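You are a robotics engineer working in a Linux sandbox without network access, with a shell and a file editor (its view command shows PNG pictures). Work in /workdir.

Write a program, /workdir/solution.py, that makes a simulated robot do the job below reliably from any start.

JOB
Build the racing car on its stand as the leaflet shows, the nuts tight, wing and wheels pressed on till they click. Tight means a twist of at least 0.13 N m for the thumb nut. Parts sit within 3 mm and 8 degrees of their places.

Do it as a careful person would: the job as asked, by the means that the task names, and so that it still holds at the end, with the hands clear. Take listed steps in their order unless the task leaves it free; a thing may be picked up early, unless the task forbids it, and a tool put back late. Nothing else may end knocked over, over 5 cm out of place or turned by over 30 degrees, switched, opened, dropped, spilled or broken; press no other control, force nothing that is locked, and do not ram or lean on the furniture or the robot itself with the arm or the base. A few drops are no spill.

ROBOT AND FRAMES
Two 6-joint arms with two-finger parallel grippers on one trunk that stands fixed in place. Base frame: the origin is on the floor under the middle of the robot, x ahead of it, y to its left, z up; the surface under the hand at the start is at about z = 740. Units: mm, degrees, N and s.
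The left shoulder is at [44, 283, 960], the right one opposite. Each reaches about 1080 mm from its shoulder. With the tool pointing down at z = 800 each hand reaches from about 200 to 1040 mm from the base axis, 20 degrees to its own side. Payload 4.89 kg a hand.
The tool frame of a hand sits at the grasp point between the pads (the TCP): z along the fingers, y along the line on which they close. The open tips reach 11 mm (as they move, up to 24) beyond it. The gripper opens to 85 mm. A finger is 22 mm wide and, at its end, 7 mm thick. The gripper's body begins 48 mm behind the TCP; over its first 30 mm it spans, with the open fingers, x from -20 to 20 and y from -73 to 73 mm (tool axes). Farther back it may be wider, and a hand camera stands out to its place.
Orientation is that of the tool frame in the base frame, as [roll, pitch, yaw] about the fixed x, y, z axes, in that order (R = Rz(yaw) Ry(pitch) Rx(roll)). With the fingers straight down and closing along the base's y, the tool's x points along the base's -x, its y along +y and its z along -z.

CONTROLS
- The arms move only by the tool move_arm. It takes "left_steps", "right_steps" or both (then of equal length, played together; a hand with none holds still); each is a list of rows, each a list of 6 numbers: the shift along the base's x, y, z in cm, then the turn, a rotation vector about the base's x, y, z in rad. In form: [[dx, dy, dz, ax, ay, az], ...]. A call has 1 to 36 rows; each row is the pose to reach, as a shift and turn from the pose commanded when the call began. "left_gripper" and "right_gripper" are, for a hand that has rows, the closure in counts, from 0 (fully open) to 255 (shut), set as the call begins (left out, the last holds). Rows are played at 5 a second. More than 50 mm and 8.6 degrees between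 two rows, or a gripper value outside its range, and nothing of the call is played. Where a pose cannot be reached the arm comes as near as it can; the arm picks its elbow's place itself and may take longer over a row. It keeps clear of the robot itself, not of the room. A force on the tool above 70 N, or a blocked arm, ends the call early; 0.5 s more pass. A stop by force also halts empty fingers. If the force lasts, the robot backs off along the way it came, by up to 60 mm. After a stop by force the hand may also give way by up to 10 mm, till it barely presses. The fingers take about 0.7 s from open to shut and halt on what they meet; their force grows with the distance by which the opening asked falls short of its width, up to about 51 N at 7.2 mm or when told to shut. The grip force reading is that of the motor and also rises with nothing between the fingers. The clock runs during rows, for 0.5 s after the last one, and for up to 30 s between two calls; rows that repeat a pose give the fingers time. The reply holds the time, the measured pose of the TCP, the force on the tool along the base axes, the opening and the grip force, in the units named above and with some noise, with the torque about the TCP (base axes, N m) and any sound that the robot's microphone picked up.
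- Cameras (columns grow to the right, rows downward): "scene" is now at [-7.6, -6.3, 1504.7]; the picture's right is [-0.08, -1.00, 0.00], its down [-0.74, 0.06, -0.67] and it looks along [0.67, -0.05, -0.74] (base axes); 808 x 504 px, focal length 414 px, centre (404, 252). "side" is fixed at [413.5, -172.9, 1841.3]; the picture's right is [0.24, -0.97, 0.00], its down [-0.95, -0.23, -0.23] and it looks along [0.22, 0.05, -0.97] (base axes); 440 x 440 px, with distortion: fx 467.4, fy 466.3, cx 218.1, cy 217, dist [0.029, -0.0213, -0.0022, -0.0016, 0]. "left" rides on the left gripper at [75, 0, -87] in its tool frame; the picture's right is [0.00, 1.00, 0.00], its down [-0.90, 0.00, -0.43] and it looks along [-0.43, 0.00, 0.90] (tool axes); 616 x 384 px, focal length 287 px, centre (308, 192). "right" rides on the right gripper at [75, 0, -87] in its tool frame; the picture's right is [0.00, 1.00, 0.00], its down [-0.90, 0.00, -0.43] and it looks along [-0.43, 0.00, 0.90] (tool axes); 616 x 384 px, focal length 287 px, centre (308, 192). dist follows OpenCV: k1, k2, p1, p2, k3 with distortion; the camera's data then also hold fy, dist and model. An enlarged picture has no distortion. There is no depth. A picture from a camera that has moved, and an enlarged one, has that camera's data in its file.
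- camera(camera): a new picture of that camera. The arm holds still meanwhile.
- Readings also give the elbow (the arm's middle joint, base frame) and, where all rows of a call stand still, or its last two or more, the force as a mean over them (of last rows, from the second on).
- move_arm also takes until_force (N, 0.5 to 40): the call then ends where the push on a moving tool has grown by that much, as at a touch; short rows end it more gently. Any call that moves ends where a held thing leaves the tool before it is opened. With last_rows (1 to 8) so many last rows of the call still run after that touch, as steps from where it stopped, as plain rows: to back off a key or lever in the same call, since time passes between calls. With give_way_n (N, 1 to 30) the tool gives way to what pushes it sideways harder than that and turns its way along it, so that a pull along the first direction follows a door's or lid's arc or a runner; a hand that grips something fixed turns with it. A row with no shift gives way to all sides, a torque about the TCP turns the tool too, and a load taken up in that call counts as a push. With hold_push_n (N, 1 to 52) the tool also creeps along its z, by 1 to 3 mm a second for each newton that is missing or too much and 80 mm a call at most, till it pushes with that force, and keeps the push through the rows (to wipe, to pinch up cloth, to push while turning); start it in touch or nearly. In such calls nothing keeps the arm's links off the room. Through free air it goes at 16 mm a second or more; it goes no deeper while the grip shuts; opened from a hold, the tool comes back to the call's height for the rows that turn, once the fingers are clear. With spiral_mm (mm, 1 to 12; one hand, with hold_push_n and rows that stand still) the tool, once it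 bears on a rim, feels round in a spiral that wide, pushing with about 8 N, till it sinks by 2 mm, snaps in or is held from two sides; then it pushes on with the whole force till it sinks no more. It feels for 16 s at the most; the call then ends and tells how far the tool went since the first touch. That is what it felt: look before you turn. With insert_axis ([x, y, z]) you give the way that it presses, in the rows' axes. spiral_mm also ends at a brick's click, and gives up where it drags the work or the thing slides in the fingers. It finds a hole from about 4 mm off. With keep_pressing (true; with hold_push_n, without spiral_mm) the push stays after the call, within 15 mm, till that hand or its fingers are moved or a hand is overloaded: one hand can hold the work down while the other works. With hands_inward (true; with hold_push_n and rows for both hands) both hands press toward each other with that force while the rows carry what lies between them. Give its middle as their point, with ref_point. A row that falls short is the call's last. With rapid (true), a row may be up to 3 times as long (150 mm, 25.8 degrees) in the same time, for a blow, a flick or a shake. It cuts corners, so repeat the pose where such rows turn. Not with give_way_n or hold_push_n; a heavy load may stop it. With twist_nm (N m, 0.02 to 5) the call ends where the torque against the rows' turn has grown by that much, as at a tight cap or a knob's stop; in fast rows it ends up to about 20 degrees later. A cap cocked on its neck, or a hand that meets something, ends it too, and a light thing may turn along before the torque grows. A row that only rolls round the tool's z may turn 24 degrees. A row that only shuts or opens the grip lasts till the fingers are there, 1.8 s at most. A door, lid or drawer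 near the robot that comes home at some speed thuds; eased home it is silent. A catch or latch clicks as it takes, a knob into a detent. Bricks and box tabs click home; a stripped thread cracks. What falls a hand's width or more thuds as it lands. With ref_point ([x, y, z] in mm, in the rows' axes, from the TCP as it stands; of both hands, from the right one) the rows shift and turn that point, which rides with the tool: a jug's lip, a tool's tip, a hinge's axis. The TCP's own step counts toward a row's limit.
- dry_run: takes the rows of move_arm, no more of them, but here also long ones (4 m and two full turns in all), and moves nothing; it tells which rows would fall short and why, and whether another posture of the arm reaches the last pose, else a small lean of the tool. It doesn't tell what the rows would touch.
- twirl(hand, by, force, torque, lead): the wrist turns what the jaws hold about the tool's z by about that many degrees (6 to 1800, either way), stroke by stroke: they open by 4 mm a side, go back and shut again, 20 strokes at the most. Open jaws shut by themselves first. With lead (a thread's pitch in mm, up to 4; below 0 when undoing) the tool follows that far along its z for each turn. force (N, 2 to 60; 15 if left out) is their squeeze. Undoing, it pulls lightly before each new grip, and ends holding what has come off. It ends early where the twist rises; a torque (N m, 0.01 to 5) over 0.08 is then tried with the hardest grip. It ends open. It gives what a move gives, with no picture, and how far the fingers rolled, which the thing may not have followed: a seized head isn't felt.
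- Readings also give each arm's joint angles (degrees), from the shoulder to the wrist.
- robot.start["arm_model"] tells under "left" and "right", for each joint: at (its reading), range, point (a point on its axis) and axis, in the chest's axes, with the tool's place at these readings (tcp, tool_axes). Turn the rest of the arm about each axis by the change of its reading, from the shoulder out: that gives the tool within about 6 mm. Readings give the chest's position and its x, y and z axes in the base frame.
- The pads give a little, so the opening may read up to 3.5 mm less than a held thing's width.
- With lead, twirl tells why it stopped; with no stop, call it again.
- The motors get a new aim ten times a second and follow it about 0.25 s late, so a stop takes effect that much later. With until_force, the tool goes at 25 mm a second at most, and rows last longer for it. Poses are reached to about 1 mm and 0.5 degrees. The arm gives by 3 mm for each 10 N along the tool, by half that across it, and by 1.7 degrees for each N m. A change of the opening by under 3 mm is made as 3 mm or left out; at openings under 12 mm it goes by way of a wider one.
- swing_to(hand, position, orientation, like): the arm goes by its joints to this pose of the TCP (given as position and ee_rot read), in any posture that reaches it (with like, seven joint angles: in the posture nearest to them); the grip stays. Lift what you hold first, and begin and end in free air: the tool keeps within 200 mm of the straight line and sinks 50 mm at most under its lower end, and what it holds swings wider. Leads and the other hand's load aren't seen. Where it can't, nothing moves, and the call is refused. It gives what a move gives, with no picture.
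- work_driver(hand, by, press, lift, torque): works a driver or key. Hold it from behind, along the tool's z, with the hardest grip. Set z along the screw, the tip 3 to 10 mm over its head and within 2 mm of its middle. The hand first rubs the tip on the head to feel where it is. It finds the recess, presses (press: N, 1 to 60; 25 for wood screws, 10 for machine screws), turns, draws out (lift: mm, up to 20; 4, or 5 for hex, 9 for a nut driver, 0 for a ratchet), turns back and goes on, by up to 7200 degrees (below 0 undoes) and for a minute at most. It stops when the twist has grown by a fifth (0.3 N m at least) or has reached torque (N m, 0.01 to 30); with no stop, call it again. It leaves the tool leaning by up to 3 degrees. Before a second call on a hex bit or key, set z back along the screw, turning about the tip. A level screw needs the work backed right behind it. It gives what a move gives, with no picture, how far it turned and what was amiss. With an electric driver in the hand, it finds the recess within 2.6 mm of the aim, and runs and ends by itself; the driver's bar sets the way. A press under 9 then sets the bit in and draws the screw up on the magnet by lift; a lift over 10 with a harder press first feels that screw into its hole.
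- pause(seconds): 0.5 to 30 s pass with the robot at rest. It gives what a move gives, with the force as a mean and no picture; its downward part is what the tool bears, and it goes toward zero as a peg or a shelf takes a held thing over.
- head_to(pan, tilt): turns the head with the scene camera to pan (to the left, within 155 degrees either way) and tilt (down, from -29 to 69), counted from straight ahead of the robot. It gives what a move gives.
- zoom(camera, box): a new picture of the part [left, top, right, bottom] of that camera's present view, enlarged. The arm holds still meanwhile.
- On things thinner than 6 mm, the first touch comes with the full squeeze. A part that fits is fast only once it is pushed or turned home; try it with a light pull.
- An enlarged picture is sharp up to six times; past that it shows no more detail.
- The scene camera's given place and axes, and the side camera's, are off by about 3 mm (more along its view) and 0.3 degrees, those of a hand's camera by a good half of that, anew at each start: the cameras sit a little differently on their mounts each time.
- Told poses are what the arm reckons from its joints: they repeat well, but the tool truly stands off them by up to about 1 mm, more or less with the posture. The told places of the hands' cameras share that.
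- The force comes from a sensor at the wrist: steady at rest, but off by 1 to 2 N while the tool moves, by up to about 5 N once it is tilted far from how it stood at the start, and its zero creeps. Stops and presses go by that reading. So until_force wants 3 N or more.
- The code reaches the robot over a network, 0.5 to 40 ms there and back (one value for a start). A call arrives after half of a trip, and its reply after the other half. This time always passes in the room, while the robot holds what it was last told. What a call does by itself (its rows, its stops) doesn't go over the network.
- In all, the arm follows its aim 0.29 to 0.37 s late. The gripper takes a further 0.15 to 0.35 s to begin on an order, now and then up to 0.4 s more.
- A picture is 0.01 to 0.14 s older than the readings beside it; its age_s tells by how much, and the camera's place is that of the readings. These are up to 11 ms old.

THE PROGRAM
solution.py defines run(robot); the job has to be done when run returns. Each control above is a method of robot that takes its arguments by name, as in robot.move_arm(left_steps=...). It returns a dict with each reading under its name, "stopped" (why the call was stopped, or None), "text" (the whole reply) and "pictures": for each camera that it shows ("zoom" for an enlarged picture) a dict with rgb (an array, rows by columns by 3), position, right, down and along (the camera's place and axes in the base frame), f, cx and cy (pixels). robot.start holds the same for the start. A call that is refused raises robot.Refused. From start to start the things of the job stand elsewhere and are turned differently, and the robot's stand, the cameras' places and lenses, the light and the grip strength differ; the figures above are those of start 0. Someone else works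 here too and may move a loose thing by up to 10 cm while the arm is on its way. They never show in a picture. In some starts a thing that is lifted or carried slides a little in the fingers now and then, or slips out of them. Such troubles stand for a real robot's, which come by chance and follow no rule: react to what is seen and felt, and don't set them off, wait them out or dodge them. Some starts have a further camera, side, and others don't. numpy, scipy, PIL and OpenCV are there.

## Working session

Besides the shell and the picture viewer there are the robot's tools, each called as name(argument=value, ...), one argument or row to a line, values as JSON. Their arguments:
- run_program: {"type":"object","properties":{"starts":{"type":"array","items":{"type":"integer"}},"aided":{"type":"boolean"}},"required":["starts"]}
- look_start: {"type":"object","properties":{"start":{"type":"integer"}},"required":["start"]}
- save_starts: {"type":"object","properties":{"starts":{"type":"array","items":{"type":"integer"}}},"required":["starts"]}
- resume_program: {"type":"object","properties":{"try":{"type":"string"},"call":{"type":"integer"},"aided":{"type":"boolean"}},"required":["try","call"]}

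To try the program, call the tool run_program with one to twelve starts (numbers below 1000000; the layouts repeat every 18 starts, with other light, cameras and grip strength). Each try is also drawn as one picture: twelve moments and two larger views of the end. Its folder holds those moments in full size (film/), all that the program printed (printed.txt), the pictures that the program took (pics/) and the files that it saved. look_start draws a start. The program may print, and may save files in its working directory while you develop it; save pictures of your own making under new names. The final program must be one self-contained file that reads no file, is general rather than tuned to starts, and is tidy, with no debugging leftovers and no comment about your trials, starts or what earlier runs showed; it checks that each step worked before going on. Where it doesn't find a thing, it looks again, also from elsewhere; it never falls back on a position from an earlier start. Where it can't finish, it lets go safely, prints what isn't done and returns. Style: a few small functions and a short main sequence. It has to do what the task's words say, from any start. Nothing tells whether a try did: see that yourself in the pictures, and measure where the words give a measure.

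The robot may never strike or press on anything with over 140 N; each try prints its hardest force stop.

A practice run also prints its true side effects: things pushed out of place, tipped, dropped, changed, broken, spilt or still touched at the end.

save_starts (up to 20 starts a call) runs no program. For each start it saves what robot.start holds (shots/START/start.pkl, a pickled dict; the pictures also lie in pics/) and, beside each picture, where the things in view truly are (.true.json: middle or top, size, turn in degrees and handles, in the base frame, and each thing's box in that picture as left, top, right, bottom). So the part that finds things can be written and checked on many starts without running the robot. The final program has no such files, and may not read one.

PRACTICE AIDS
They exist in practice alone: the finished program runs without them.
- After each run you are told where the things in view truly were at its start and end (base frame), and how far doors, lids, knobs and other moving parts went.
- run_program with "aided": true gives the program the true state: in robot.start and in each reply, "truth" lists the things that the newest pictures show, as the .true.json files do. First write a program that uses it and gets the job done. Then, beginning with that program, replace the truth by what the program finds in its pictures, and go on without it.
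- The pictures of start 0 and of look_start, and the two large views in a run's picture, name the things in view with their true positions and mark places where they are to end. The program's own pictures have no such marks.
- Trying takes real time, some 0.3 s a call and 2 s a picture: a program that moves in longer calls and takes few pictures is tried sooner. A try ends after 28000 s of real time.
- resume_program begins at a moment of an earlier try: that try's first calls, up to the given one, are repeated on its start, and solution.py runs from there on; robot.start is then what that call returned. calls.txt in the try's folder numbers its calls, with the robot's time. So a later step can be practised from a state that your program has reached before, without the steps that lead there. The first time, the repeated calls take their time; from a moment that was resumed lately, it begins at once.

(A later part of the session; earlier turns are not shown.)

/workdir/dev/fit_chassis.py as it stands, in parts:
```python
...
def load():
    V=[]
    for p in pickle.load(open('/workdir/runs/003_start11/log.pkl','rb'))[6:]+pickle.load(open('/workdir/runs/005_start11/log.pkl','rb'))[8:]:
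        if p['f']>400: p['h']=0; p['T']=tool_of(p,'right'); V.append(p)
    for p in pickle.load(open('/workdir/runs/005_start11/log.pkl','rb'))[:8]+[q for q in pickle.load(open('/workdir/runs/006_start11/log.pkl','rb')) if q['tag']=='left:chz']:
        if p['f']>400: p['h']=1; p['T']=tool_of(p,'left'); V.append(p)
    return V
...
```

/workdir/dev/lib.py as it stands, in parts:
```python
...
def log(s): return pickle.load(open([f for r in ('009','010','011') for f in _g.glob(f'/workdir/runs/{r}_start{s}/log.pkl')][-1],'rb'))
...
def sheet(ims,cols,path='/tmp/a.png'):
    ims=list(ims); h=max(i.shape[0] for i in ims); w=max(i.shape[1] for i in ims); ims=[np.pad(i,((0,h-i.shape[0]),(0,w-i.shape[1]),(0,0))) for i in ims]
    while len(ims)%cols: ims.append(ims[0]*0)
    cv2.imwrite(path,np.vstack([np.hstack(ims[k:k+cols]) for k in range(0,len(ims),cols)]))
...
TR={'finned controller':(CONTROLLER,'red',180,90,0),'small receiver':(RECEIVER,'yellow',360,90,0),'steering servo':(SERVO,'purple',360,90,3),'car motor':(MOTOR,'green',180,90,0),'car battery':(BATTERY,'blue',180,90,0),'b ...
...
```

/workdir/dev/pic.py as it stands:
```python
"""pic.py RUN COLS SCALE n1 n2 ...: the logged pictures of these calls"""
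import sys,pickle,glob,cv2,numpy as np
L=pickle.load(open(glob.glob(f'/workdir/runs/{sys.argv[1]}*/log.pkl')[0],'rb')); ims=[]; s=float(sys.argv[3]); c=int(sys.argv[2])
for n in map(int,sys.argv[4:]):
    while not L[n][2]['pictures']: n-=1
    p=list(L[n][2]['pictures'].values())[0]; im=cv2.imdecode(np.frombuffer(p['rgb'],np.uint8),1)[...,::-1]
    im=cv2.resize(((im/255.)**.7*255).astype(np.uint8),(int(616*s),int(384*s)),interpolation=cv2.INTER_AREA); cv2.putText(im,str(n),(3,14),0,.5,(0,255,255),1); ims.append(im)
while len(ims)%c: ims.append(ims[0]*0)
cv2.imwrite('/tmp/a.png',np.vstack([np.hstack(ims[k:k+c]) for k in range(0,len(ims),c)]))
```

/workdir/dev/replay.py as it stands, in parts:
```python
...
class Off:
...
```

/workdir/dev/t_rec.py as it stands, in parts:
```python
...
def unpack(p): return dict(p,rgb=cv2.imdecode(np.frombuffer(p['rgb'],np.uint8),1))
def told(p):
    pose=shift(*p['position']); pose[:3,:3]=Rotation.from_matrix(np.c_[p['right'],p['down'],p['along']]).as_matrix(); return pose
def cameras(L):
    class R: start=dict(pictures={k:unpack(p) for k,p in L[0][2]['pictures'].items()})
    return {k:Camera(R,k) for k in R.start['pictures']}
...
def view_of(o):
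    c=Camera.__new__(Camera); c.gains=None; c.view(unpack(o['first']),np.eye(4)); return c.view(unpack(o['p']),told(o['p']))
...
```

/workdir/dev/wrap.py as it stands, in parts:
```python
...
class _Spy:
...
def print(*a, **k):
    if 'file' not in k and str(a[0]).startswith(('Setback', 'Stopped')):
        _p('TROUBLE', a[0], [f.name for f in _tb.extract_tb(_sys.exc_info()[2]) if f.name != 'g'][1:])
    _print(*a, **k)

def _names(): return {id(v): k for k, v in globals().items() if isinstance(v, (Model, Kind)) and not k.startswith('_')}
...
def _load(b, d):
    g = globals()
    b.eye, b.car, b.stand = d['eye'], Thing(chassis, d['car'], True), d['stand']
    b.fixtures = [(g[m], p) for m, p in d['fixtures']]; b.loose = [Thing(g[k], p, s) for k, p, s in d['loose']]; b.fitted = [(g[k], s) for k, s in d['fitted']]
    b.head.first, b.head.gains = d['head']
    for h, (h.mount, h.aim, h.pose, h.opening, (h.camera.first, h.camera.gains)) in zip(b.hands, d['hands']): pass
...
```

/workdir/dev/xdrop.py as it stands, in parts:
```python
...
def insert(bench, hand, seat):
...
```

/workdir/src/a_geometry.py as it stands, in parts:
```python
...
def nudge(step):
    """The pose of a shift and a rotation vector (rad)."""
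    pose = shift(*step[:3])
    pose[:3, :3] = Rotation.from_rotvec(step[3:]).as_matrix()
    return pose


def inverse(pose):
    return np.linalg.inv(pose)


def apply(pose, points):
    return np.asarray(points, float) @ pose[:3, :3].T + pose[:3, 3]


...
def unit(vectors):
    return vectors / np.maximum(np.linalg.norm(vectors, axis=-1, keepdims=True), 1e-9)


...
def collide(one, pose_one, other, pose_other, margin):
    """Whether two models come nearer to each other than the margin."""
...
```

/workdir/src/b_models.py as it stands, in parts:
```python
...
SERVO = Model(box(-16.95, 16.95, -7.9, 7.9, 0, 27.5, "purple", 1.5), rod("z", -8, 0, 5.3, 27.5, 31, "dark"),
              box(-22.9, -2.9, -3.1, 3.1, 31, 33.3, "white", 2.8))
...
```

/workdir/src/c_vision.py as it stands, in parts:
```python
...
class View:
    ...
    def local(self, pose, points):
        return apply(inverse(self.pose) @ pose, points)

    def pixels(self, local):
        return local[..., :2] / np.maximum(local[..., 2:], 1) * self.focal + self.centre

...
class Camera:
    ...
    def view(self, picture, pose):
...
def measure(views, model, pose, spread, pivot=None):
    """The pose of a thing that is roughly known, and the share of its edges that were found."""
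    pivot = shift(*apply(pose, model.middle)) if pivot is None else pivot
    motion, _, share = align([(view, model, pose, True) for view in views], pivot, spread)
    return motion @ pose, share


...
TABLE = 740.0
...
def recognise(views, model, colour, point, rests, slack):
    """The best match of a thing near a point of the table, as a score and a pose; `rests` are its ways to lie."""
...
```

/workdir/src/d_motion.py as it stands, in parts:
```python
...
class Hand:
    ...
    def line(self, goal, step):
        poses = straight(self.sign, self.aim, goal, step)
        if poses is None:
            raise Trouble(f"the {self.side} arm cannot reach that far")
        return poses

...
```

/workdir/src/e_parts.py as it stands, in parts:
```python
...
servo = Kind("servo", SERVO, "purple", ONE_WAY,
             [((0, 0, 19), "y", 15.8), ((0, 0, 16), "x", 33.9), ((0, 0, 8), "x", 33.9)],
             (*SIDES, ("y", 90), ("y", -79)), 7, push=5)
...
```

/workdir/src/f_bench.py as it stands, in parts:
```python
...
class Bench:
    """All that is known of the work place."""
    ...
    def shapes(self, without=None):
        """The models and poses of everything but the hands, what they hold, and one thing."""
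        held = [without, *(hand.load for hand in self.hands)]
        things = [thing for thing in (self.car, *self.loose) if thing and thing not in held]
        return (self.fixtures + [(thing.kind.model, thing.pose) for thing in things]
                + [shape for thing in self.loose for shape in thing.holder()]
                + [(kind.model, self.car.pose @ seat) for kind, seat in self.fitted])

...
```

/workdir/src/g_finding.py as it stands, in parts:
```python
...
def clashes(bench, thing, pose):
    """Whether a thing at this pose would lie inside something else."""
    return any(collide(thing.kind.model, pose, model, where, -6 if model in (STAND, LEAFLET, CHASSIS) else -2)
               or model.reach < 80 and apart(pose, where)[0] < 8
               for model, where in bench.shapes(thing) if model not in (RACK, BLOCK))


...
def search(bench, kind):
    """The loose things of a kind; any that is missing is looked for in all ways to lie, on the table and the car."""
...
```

```bash
cd /workdir/dev; cat > /tmp/t1.py <<'E'
import sys; sys.path.insert(0,'/workdir/dev')
from replay import *
import lib, pickle
L=pickle.load(open('/workdir/runs/046_start26/log.pkl','rb')); st=pickle.load(open('/workdir/runs/046_start26/states.pkl','rb'))[211]
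S=lib._Spy(Off(),L[:1]); lib._S=S
b=lib.Bench(S); lib._load(b,st)
p=nudge([557.7,53.6,749.8,*np.radians([80.6,-16.6,-24.9])])
print(apply(p,lib.SERVO.middle),apply(p,lib.SERVO.corners)[:,2].min(), p[:3,:3].round(2))
t=[t for t in b.loose if t.kind is lib.servo][0]
print(lib.clashes(b,t,p))
n=lib._names()
for m,w in b.shapes(t):
    for mg in (-2,-4,-6):
        if lib.collide(lib.SERVO,p,m,w,mg): print(n[id(m)],w[:3,3],mg)
print([t for t in L[244][2]['truth'] if 'servo' in t['name'] or 'nut' in t['name'] or 'bumper' in t['name']])
E
OMP_NUM_THREADS=1 python3 /tmp/t1.py 2>&1 | tail -30; python3 pic.py 046_start26 3 0.8 238 241 244
```

```text
[547.65  40.26 752.44] 741.076786271271 [[ 0.89  0.12 -0.45]
 [-0.46  0.1  -0.88]
 [-0.06  0.99  0.15]]
True
NUT [525.68  32.53 740.  ] -2
[{'name': 'steering servo', 'centre': [548.0, 40.0, 752.0], 'size': [16.0, 40.0, 34.0], 'yaw': -138.0, 'tilt': 81, 'foot_top_z': [740.0, 764.0]}, {'name': 'front bumper', 'centre': [480.0, 39.0, 748.0], 'size': [92.0, 20.0, 17.0], 'yaw': -100.0, 'tilt': 0, 'foot_top_z': [740.0, 757.0]}, {'name': 'thumb nut', 'centre': [518.0, 29.0, 747.0], 'size': [19.0, 19.0, 13.0], 'yaw': 108.0, 'tilt': 8, 'foot_top_z': [739.0, 755.0]}, {'name': 'thumb nut', 'centre': [550.0, -99.0, 746.0], 'size': [19.0, 19.0, 13.0], 'yaw': 109.0, 'tilt': 0, 'foot_top_z': [740.0, 753.0]}]
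```

View /tmp/a.png

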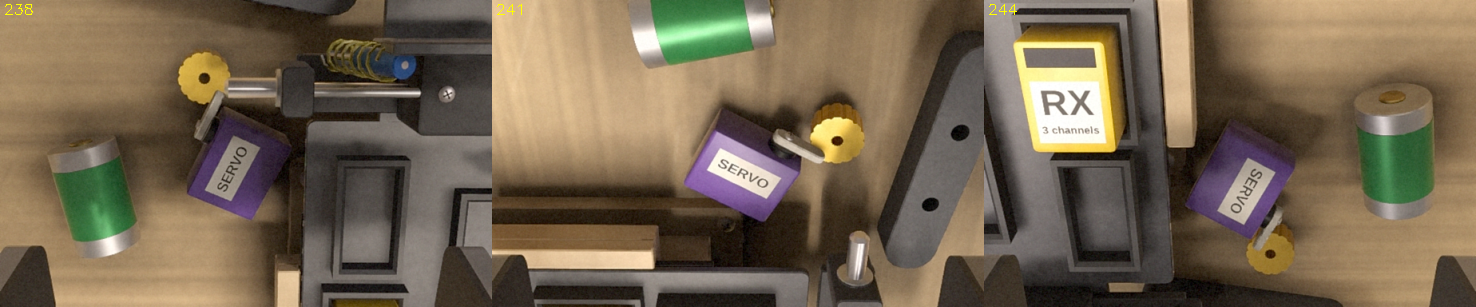

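```bash
cd /workdir/dev; cat > /tmp/t1.py <<'E'
import sys; sys.path.insert(0,'/workdir/dev')
from lib import *
import json,glob
mx=[]
for s in range(18):
    T=[t for f in glob.glob(f'/workdir/shots/{s}/pics/*.true.json') for t in (lambda j: j if isinstance(j,list) else j.get('things',j))(json.load(open(f)))]
    c=[t for t in T if t['name']=='car chassis'][0]['centre']
    d=np.array([np.array(t['centre'])-c for t in T if t['name'] in TR])
    others={t['name'] for t in T if t['name'] not in TR}
    print(s,c,d.min(0)[:2],d.max(0)[:2],others if s<2 else len(others))
E
python3 /tmp/t1.py; python3 pic.py 046_start26 4 0.6 59 60 61 66 67 68 214 702 711 720 729
```

```text
Traceback (most recent call last):
  File "/tmp/t1.py", line 7, in <module>
    c=[t for t in T if t['name']=='car chassis'][0]['centre']
      ~~~~~~~~~~~~~~~~~~~~~~~~~~~~~~~~~~~~~~~~~~^^^
IndexError: list index out of range
```

View /tmp/a.png

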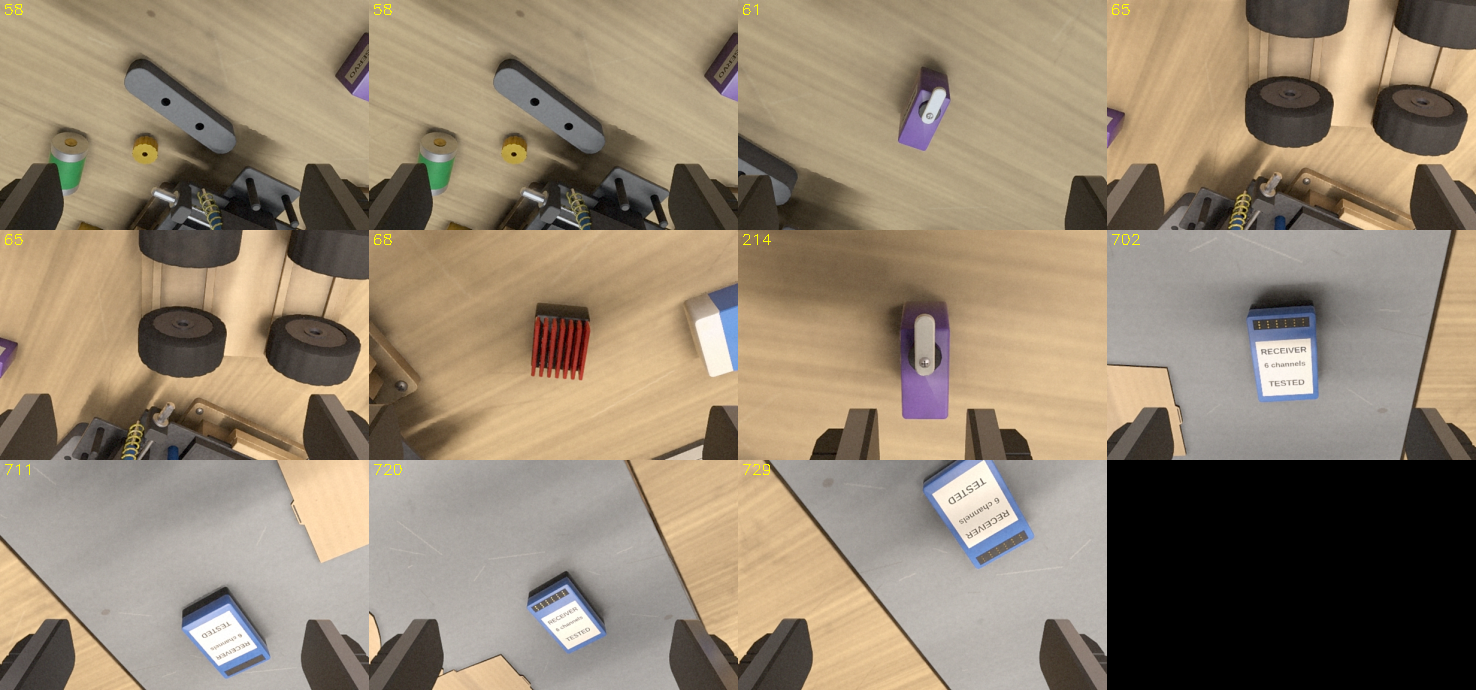

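```bash
cd /workdir/dev; ls ../shots/0 ../shots/0/pics | head -20; cat > /tmp/t1.py <<'E'
import sys; sys.path.insert(0,'/workdir/dev')
from lib import *
for s in range(18):
    L=log(s); T=[t for p in L for t in p['truth'] or []]
    c=[t for t in T if t['name']=='car chassis'][0]['centre']; c=np.round((np.array(c)[:2]-(617,10))/50)*50+(617,10)
    d=np.array([np.array(t['centre'])[:2]-c for t in T if t['name'] in TR])
    o={t['name']:np.array(t['centre'])[:2]-c for t in T if t['name'] not in TR and t['name']!='car chassis'}
    near=sorted(o.items(),key=lambda kv:np.linalg.norm(kv[1]))
    print(s,c,d.min(0),d.max(0),round(np.linalg.norm(d,axis=1).max()),[(k,v.astype(int).tolist()) for k,v in near if np.linalg.norm(v)<620 and not any(w in k for w in ('rack','leaflet','stand','block'))][:6])
E
python3 /tmp/t1.py
```

```text
../shots/0:
pics
start.pkl

../shots/0/pics:
000_left.json
000_left.png
000_left.true.json
000_right.json
000_right.png
000_right.true.json
000_scene.json
000_scene.png
000_scene.true.json
000_side.json
000_side.png
000_side.true.json
0 [717. -90.] [-206. -302.] [138. 340.] 366 [('wheel board', [-156, 197])]
1 [617.  10.] [-252. -303.] [136. 271.] 389 [('wheel board', [-125, 233]), ('propeller duct', [48, -402])]
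2 [617. -40.] [-208. -259.] [257. 304.] 365 [('wheel board', [-164, 205])]
3 [617. -40.] [-211. -257.] [218. 279.] 350 [('wheel board', [-56, 221])]
4 [767.  60.] [-293. -296.] [137. 287.] 403 [('wheel board', [-68, 253]), ('propeller duct', [48, -402])]
5 [667.  10.] [-260. -302.] [171. 300.] 326 [('wheel board', [-157, 219])]
6 [767. -40.] [-249. -298.] [232. 330.] 365 [('wheel board', [-197, 197]), ('propeller duct', [-72, -402])]
7 [667. -90.] [-264. -285.] [121. 330.] 330 [('wheel board', [-212, 166])]
8 [617. 110.] [-227. -282.] [206. 296.] 361 [('wheel board', [-91, 155]), ('propeller duct', [-72, -518])]
9 [717.  10.] [-158. -296.] [128. 340.] 350 [('wheel board', [-90, 218])]
10 [667. -40.] [-211. -309.] [249. 304.] 342 [('wheel board', [-159, 188]), ('propeller duct', [48, -402]), ('brown mailer right inner wall', [-92, 572])]
11 [717. -90.] [-180. -304.] [260. 268.] 373 [('wheel board', [-137, 147])]
12 [767.  60.] [-301. -237.] [135. 276.] 341 [('wheel board', [-170, 134])]
13 [667.  60.] [-240. -278.] [131. 295.] 360 [('wheel board', [-110, 260]), ('propeller duct', [-72, -518])]
14 [717. -40.] [-286. -301.] [238. 300.] 384 [('wheel board', [38, 260])]
15 [617. -40.] [-160. -296.] [285. 279.] 395 [('wheel board', [-107, 228]), ('propeller duct', [48, -402])]
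16 [617.  60.] [-275. -243.] [123. 344.] 344 [('wheel board', [-109, 231]), ('propeller duct', [-72, -518])]
17 [667. -90.] [-257. -332.] [153. 310.] 390 [('wheel board', [-119, 231])]
```

```bash
cd /workdir/runs; python3 - <<'E'
import glob,re,collections
D=collections.defaultdict(list)
for f in sorted(glob.glob('04[5-6]*/log.txt')+glob.glob('025*/log.txt')):
    for l in open(f):
        m=re.search(r'confirm ([a-z ]+) (\d+) (True|False) (\d\.\d+)',l)
        if m and m[3]=='True': D[m[1]].append(float(m[4]))
        m=re.search(r'last look ([a-z ]+) (True|False) (\d\.\d+)',l)
        if m: D['~'+m[1]].append(float(m[3]))
for k,v in sorted(D.items()): print(k,sorted(v)[:14],len(v))
E
cd ../dev; cat t_rec.py; cat t_flip.py; cat t_plan.py
```

```text
aerial [0.47, 0.49, 0.51, 0.59, 0.59, 0.62, 0.65] 7
battery [0.51, 0.55, 0.71, 0.73, 0.75, 0.77, 0.77, 0.79] 8
bumper [0.68, 0.72, 0.79, 0.82, 0.84, 0.87, 0.89, 0.91] 8
chassis [0.56, 0.59] 2
controller [0.56, 0.6, 0.61, 0.65, 0.67, 0.68, 0.7, 0.72, 0.72, 0.72] 10
motor [0.72, 0.73, 0.74, 0.75, 0.75, 0.77, 0.8, 0.8, 0.81, 0.81, 0.82] 11
receiver [0.62, 0.64, 0.68, 0.74, 0.75, 0.75, 0.77, 0.78, 0.81, 0.82] 10
servo [0.62, 0.63, 0.66, 0.69, 0.7, 0.7, 0.73] 7
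strap [0.5, 0.73, 0.76, 0.77, 0.85, 0.88, 0.88] 7
thumb nut [0.53, 0.55, 0.57, 0.65, 0.68, 0.69, 0.7, 0.72, 0.74, 0.75, 0.77, 0.77, 0.78, 0.78] 20
wheel [0.6, 0.61, 0.62, 0.63, 0.63, 0.63, 0.63, 0.63, 0.64, 0.64, 0.64, 0.64, 0.64, 0.65] 24
wing [0.64, 0.72, 0.72, 0.75, 0.78, 0.81, 0.81] 7
~aerial [0.53, 0.57, 0.58, 0.6, 0.62, 0.66] 6
~battery [0.27, 0.5, 0.64, 0.69, 0.72, 0.73, 0.73, 0.74, 0.77, 0.79, 0.82, 0.83] 12
~bumper [0.68, 0.71, 0.77, 0.79, 0.8, 0.84, 0.85, 0.89] 8
~chassis [0.43, 0.48, 0.48, 0.51, 0.51, 0.56] 6
~controller [0.52, 0.59, 0.59, 0.6, 0.61, 0.62, 0.63, 0.64, 0.65, 0.66, 0.66, 0.67, 0.7, 0.73] 15
~motor [0.75, 0.75, 0.76, 0.77, 0.77, 0.78, 0.79, 0.8, 0.82, 0.82, 0.82, 0.83, 0.84, 0.84] 16
~receiver [0.62, 0.64, 0.67, 0.71, 0.71, 0.74, 0.74, 0.75, 0.75, 0.75, 0.75, 0.76, 0.8, 0.81] 14
~servo [0.69, 0.71, 0.73, 0.73, 0.73, 0.74, 0.74, 0.75, 0.76, 0.77] 10
~strap [0.68, 0.78, 0.79, 0.79, 0.8, 0.8, 0.81, 0.82, 0.83, 0.86] 10
~thumb nut [0.36, 0.4, 0.52, 0.57, 0.57, 0.58, 0.58, 0.58, 0.59, 0.59, 0.59, 0.59, 0.59, 0.59] 58
~wheel [0.59, 0.6, 0.6, 0.61, 0.61, 0.61, 0.61, 0.61, 0.61, 0.62, 0.62, 0.62, 0.62, 0.63] 20
~wing [0.63, 0.68, 0.69, 0.72, 0.73] 5
"""regression test of recognise on the logged close views: t_rec.py collect | t_rec.py [kind names]"""
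from lib import *
import glob
K=dict(zip(TR,(controller,receiver,servo,motor,battery,strap,nut,aerial,wing,bumper,wheel)))
def unpack(p): return dict(p,rgb=cv2.imdecode(np.frombuffer(p['rgb'],np.uint8),1))
def told(p):
    pose=shift(*p['position']); pose[:3,:3]=Rotation.from_matrix(np.c_[p['right'],p['down'],p['along']]).as_matrix(); return pose
def cameras(L):
    class R: start=dict(pictures={k:unpack(p) for k,p in L[0][2]['pictures'].items()})
    return {k:Camera(R,k) for k in R.start['pictures']}
if sys.argv[1:2]==['collect']:
    try: out=pickle.load(open('/workdir/dev/rec.pkl','rb'))
    except FileNotFoundError: out=[]
    for f in sorted(sum([glob.glob(f'/workdir/runs/{r}*/log.pkl') for r in sys.argv[2:]],[])):
        L=pickle.load(open(f,'rb')); first={}; seen=set(); run=f.split('/')[-2]
        out=[o for o in out if o['run']!=run]
        for n,(name,a,r) in enumerate(L):
            if name not in('zoom','camera') or not r['pictures'] or a['camera']=='scene': continue
            p=list(r['pictures'].values())[0]; first.setdefault(a['camera'],p)
            v=View(np.zeros((384,616,3)),p['f'],(p['cx']-.5,p['cy']-.5),told(p))
            for t in r.get('truth') or []:
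                if t['name'] in K and name=='zoom' and t['foot_top_z'][0]<752:
                    loc=v.local(np.eye(4),np.array(t['centre'])); key=(t['name'],tuple(np.round(np.array(t['centre'])/8)),a['camera'])
                    if np.abs(v.pixels(loc)-v.size/2).max()<25 and loc[2]>185 and key not in seen:
                        seen.add(key); out.append(dict(run=run,n=n,p=p,first=first[a['camera']],t=t,cam=a['camera']))
    pickle.dump(out,open('/workdir/dev/rec.pkl','wb')); print(len(out)); sys.exit()
def view_of(o):
    c=Camera.__new__(Camera); c.gains=None; c.view(unpack(o['first']),np.eye(4)); return c.view(unpack(o['p']),told(o['p']))
if __name__=='__main__':
    D=pickle.load(open('/workdir/dev/rec.pkl','rb'))
    for name,kind in K.items():
        if sys.argv[1:] and not any(a in name for a in sys.argv[1:]): continue
        out=[]
        for o in D:
            if o['t']['name']!=name: continue
            v=view_of(o); c=np.array(o['t']['centre'])
            res=[recognise([v],kind.model,kind.colour,(*c[:2],TABLE),[r],30) for r in kind.rests]
            sc=[r[0] for r in res]; err=np.linalg.norm(apply(res[int(np.argmax(sc))][1],kind.model.middle)-c)
            out.append((sc[0],f"{o['run'][:3]}/{o['run'][9:]}:{o['n']} {sc[0]:.2f}|{max(sc[1:]):.2f}"+(f' err{err:.0f}' if err>5 else '')+(f" tilt{o['t']['tilt']}" if o['t']['tilt'] not in(0,1,5,90*(kind is wheel)) else ''),max(sc[1:])-sc[0]))
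        out.sort(); print(name,len(out),'median',round(out[len(out)//2][0],2),'low:',', '.join(x[1] for x in out[:5]),'\n    closest:',', '.join(x[1] for x in sorted(out,key=lambda x:-x[2])[:4]),flush=True)
"""each kind in each rest on an empty table: chain of moves to the seat"""
import sys; args=sys.argv[1:]; sys.argv=sys.argv[:1]
from t_plan import *
import lib
def fake_spots(bench,kind,ways,most):
    shapes, margin = bench.shapes() + [(CHASSIS, bench.stand)], 32
    places = sorted(product(range(-380, 40, 20), range(-320, 321, 20)), key=lambda p: np.hypot(p[0] + 150, 0.8 * p[1]))
    for way in ways:
        poses = (shift(*bench.stand[:2, 3] + place, TABLE) @ turn("z", yaw) @ way for place, yaw in product(places, (0, 90, -90, 180, 45, -45, 135, -135)))
        yield from islice(filter(lambda pose: not any(collide(kind.model, pose, *shape, margin) for shape in shapes), poses), most)
lib.free_spots=fake_spots
lean=lambda T:round(np.degrees(np.arccos(min(1,-T[2,2]))))
def settle(kind,pose):
    rest=max((r for r,_ in kind.rests[bool(kind.holder):]),key=lambda r:max((r@t)[2,:3]@pose[2,:3] for t in kind.twins))
    return rest
for kind in KINDS:
    if args and not any(a in kind.name for a in args): continue
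    i=[k for k,_ in STEPS].index(kind); seat=STEPS[i][1]
    for ri,(rest,_) in enumerate(kind.rests):
        if ri==0: continue
        res=[]; t0=time.time()
        for (x,y),yaw in (((560,-200),20),((760,200),115)):
            b=bench_of(9); b.fitted=STEPS[:i]; t=Thing(kind,shift(x,y,740)@turn('z',yaw)@rest,True); b.loose=[t]; out=''
            hands=[h for h in b.hands if kind is not wheel or h.sign*seat[1,3]>0]
            for step in range(5):
                if g:=plan_grasp(b,t,[b.car.pose@seat],hands,True): out+=f'OK{lean(g.tool)}/{lean(g.goal@g.hold)}'; break
                g=plan_move(b,t)
                if not g: out+='STUCK'; break
                low=apply(g.goal,kind.model.corners)[:,2].min()-740
                out+=f'{round(kind.tumbled(t.pose))}>{round(kind.tumbled(g.goal))}({lean(g.tool)}/{lean(g.goal@g.hold)}{f" h{low:.0f}" if low>1 else ""}) '
                if low>1:
                    better=[r for r,_ in kind.rests[bool(kind.holder):] if kind.tumbled(r)<kind.tumbled(t.pose)-30]
                    r=max(better,key=lambda r:max((r@tw)[2,:3]@g.goal[2,:3] for tw in kind.twins))
                    t.pose=shift(*g.goal[:2,3],740)@turn('z',heading(g.goal))@r
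                else: t.pose=g.goal
            else: out+='LOOP'
            res.append(out)
        print(kind.name,ri,' || '.join(res),f'{time.time()-t0:.0f}s',flush=True)
from lib import *
class R:
    start=pickle.load(open('../shots/0/start.pkl','rb'))
K=dict(zip(TR,(controller,receiver,servo,motor,battery,strap,nut,aerial,wing,bumper,wheel)))
cal=pickle.load(open('cal2.pkl','rb'))
def bench_of(s):
    b=Bench(R); L=log(s); C=cal[s,'left'][0]; C=shift(round((C[0,3]-17)/50)*50+17,round((C[1,3]-10)/50)*50+10,740)
    v=b.head.view(L[0],np.eye(4)); t=L[0]; v.pose=shift(*t['position']); v.pose[:3,:3]=np.c_[t['right'],t['down'],t['along']]
    lf=likeness(v,LEAFLET,'white',[C],150)[0][1]
    b.stand=C; b.car=Thing(chassis,C,True); b.fixtures=[(STAND,C),(LEAFLET,C@shift(y=lf[1,3]-C[1,3]))]
    b.loose=[Thing(K[n],P,True) for n,P in truths(L)]
    return b
if __name__=='__main__':
  for s in map(int,sys.argv[1:]):
    b=bench_of(s); out=[]; t0=time.time()
    for kind,seats in STEPS:
        for seat in [seats]:
            hands=b.hands if kind is not wheel else [b.hands[int(seat[1,3]<0)]]
            T=[t for t in b.loose if t.kind is kind]; G=[(t,plan_grasp(b,t,[b.car.pose@seat],hands,True)) for t in T]
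            ok=[(strain(g.hand,g.tool),i) for i,(t,g) in enumerate(G) if g]
            if ok:
                t,g=G[min(ok)[1]]; lean=lambda T:round(np.degrees(np.arccos(min(1,-T[2,2]))))
                a,c=lean(g.tool),lean(g.goal@g.hold)
                if a or c: out.append(f'{kind.name}:{g.hand.side[0]}{a}/{c}')
            elif T:
                t=T[0]; g=plan_grasp(b,t,[shift(b.stand[0,3]-dx,b.stand[1,3]-20,740)@turn('z',y)@kind.rests[bool(kind.holder)][0] for y in(0,90,180,-90) for dx in(240,300)],b.hands)
                out.append(f'**{kind.name}:'+(f'move{g.hand.side[0]}{round(np.degrees(np.arccos(min(1,-g.tool[2,2]))))}' if g else 'BURIED'))
            else: continue
            b.loose.remove(t); b.fixtures+=t.holder(); b.fitted.append((kind,seat))
    print(s,b.stand[:2,3],' '.join(out),round(time.time()-t0),flush=True)
```

```bash
cd /workdir/dev; cat > /tmp/t1.py <<'E'
import sys; sys.path.insert(0,'/workdir/dev'); sys.argv=sys.argv[:1]
from t_rec import *
ims=[]
# rectified views of the servo's sides
def rect(v,pose,side):
    xs,zs=np.meshgrid(np.arange(-20,20,.1),np.arange(32,-3,-.1)); P=np.stack([xs*side*-1,np.full_like(xs,7.9*side),zs],-1)
    s=v.pixels(v.local(pose,P)).astype(np.float32); a=np.ascontiguousarray(np.clip(cv2.remap(v.rgb,s[...,0],s[...,1],1),0,255).astype(np.uint8)[...,::-1])
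    for x in range(-15,16,5): cv2.line(a,(200+10*x,0),(200+10*x,349),(0,255,0),1)
    for z in range(0,30,5): cv2.line(a,(0,320-10*z),(399,320-10*z),(0,255,0),1)
    cv2.putText(a,str(side),(3,15),0,.6,(0,0,255),2); return a
L=pickle.load(open('/workdir/runs/046_start26/log.pkl','rb')); C=cameras(L)
for n in (238,241,244):
    p=list(L[n][2]['pictures'].values())[0]; v=C[L[n][1]['camera']].view(unpack(p),told(p))
    pose=nudge([557.7,53.6,749.8,*np.radians([80.6,-16.6,-24.9])]); pose,sh=measure([v],SERVO,pose,(3,3,3,1,1,1)); ims.append(rect(v,pose,1))
D=[o for o in pickle.load(open('rec.pkl','rb')) if o['t']['name']=='steering servo']
for o in D:
    v=view_of(o); sc,pose=recognise([v],SERVO,'purple',(*o['t']['centre'][:2],TABLE),servo.rests,30)
    e=apply(inverse(pose),v.pose[:3,3]); e=unit(e)
    if abs(e[1])>.35 and len(ims)<12: ims.append(rect(v,pose,int(np.sign(e[1]))))
sheet(ims,4)
E
OMP_NUM_THREADS=1 python3 /tmp/t1.py
```

```text
(no output)
```

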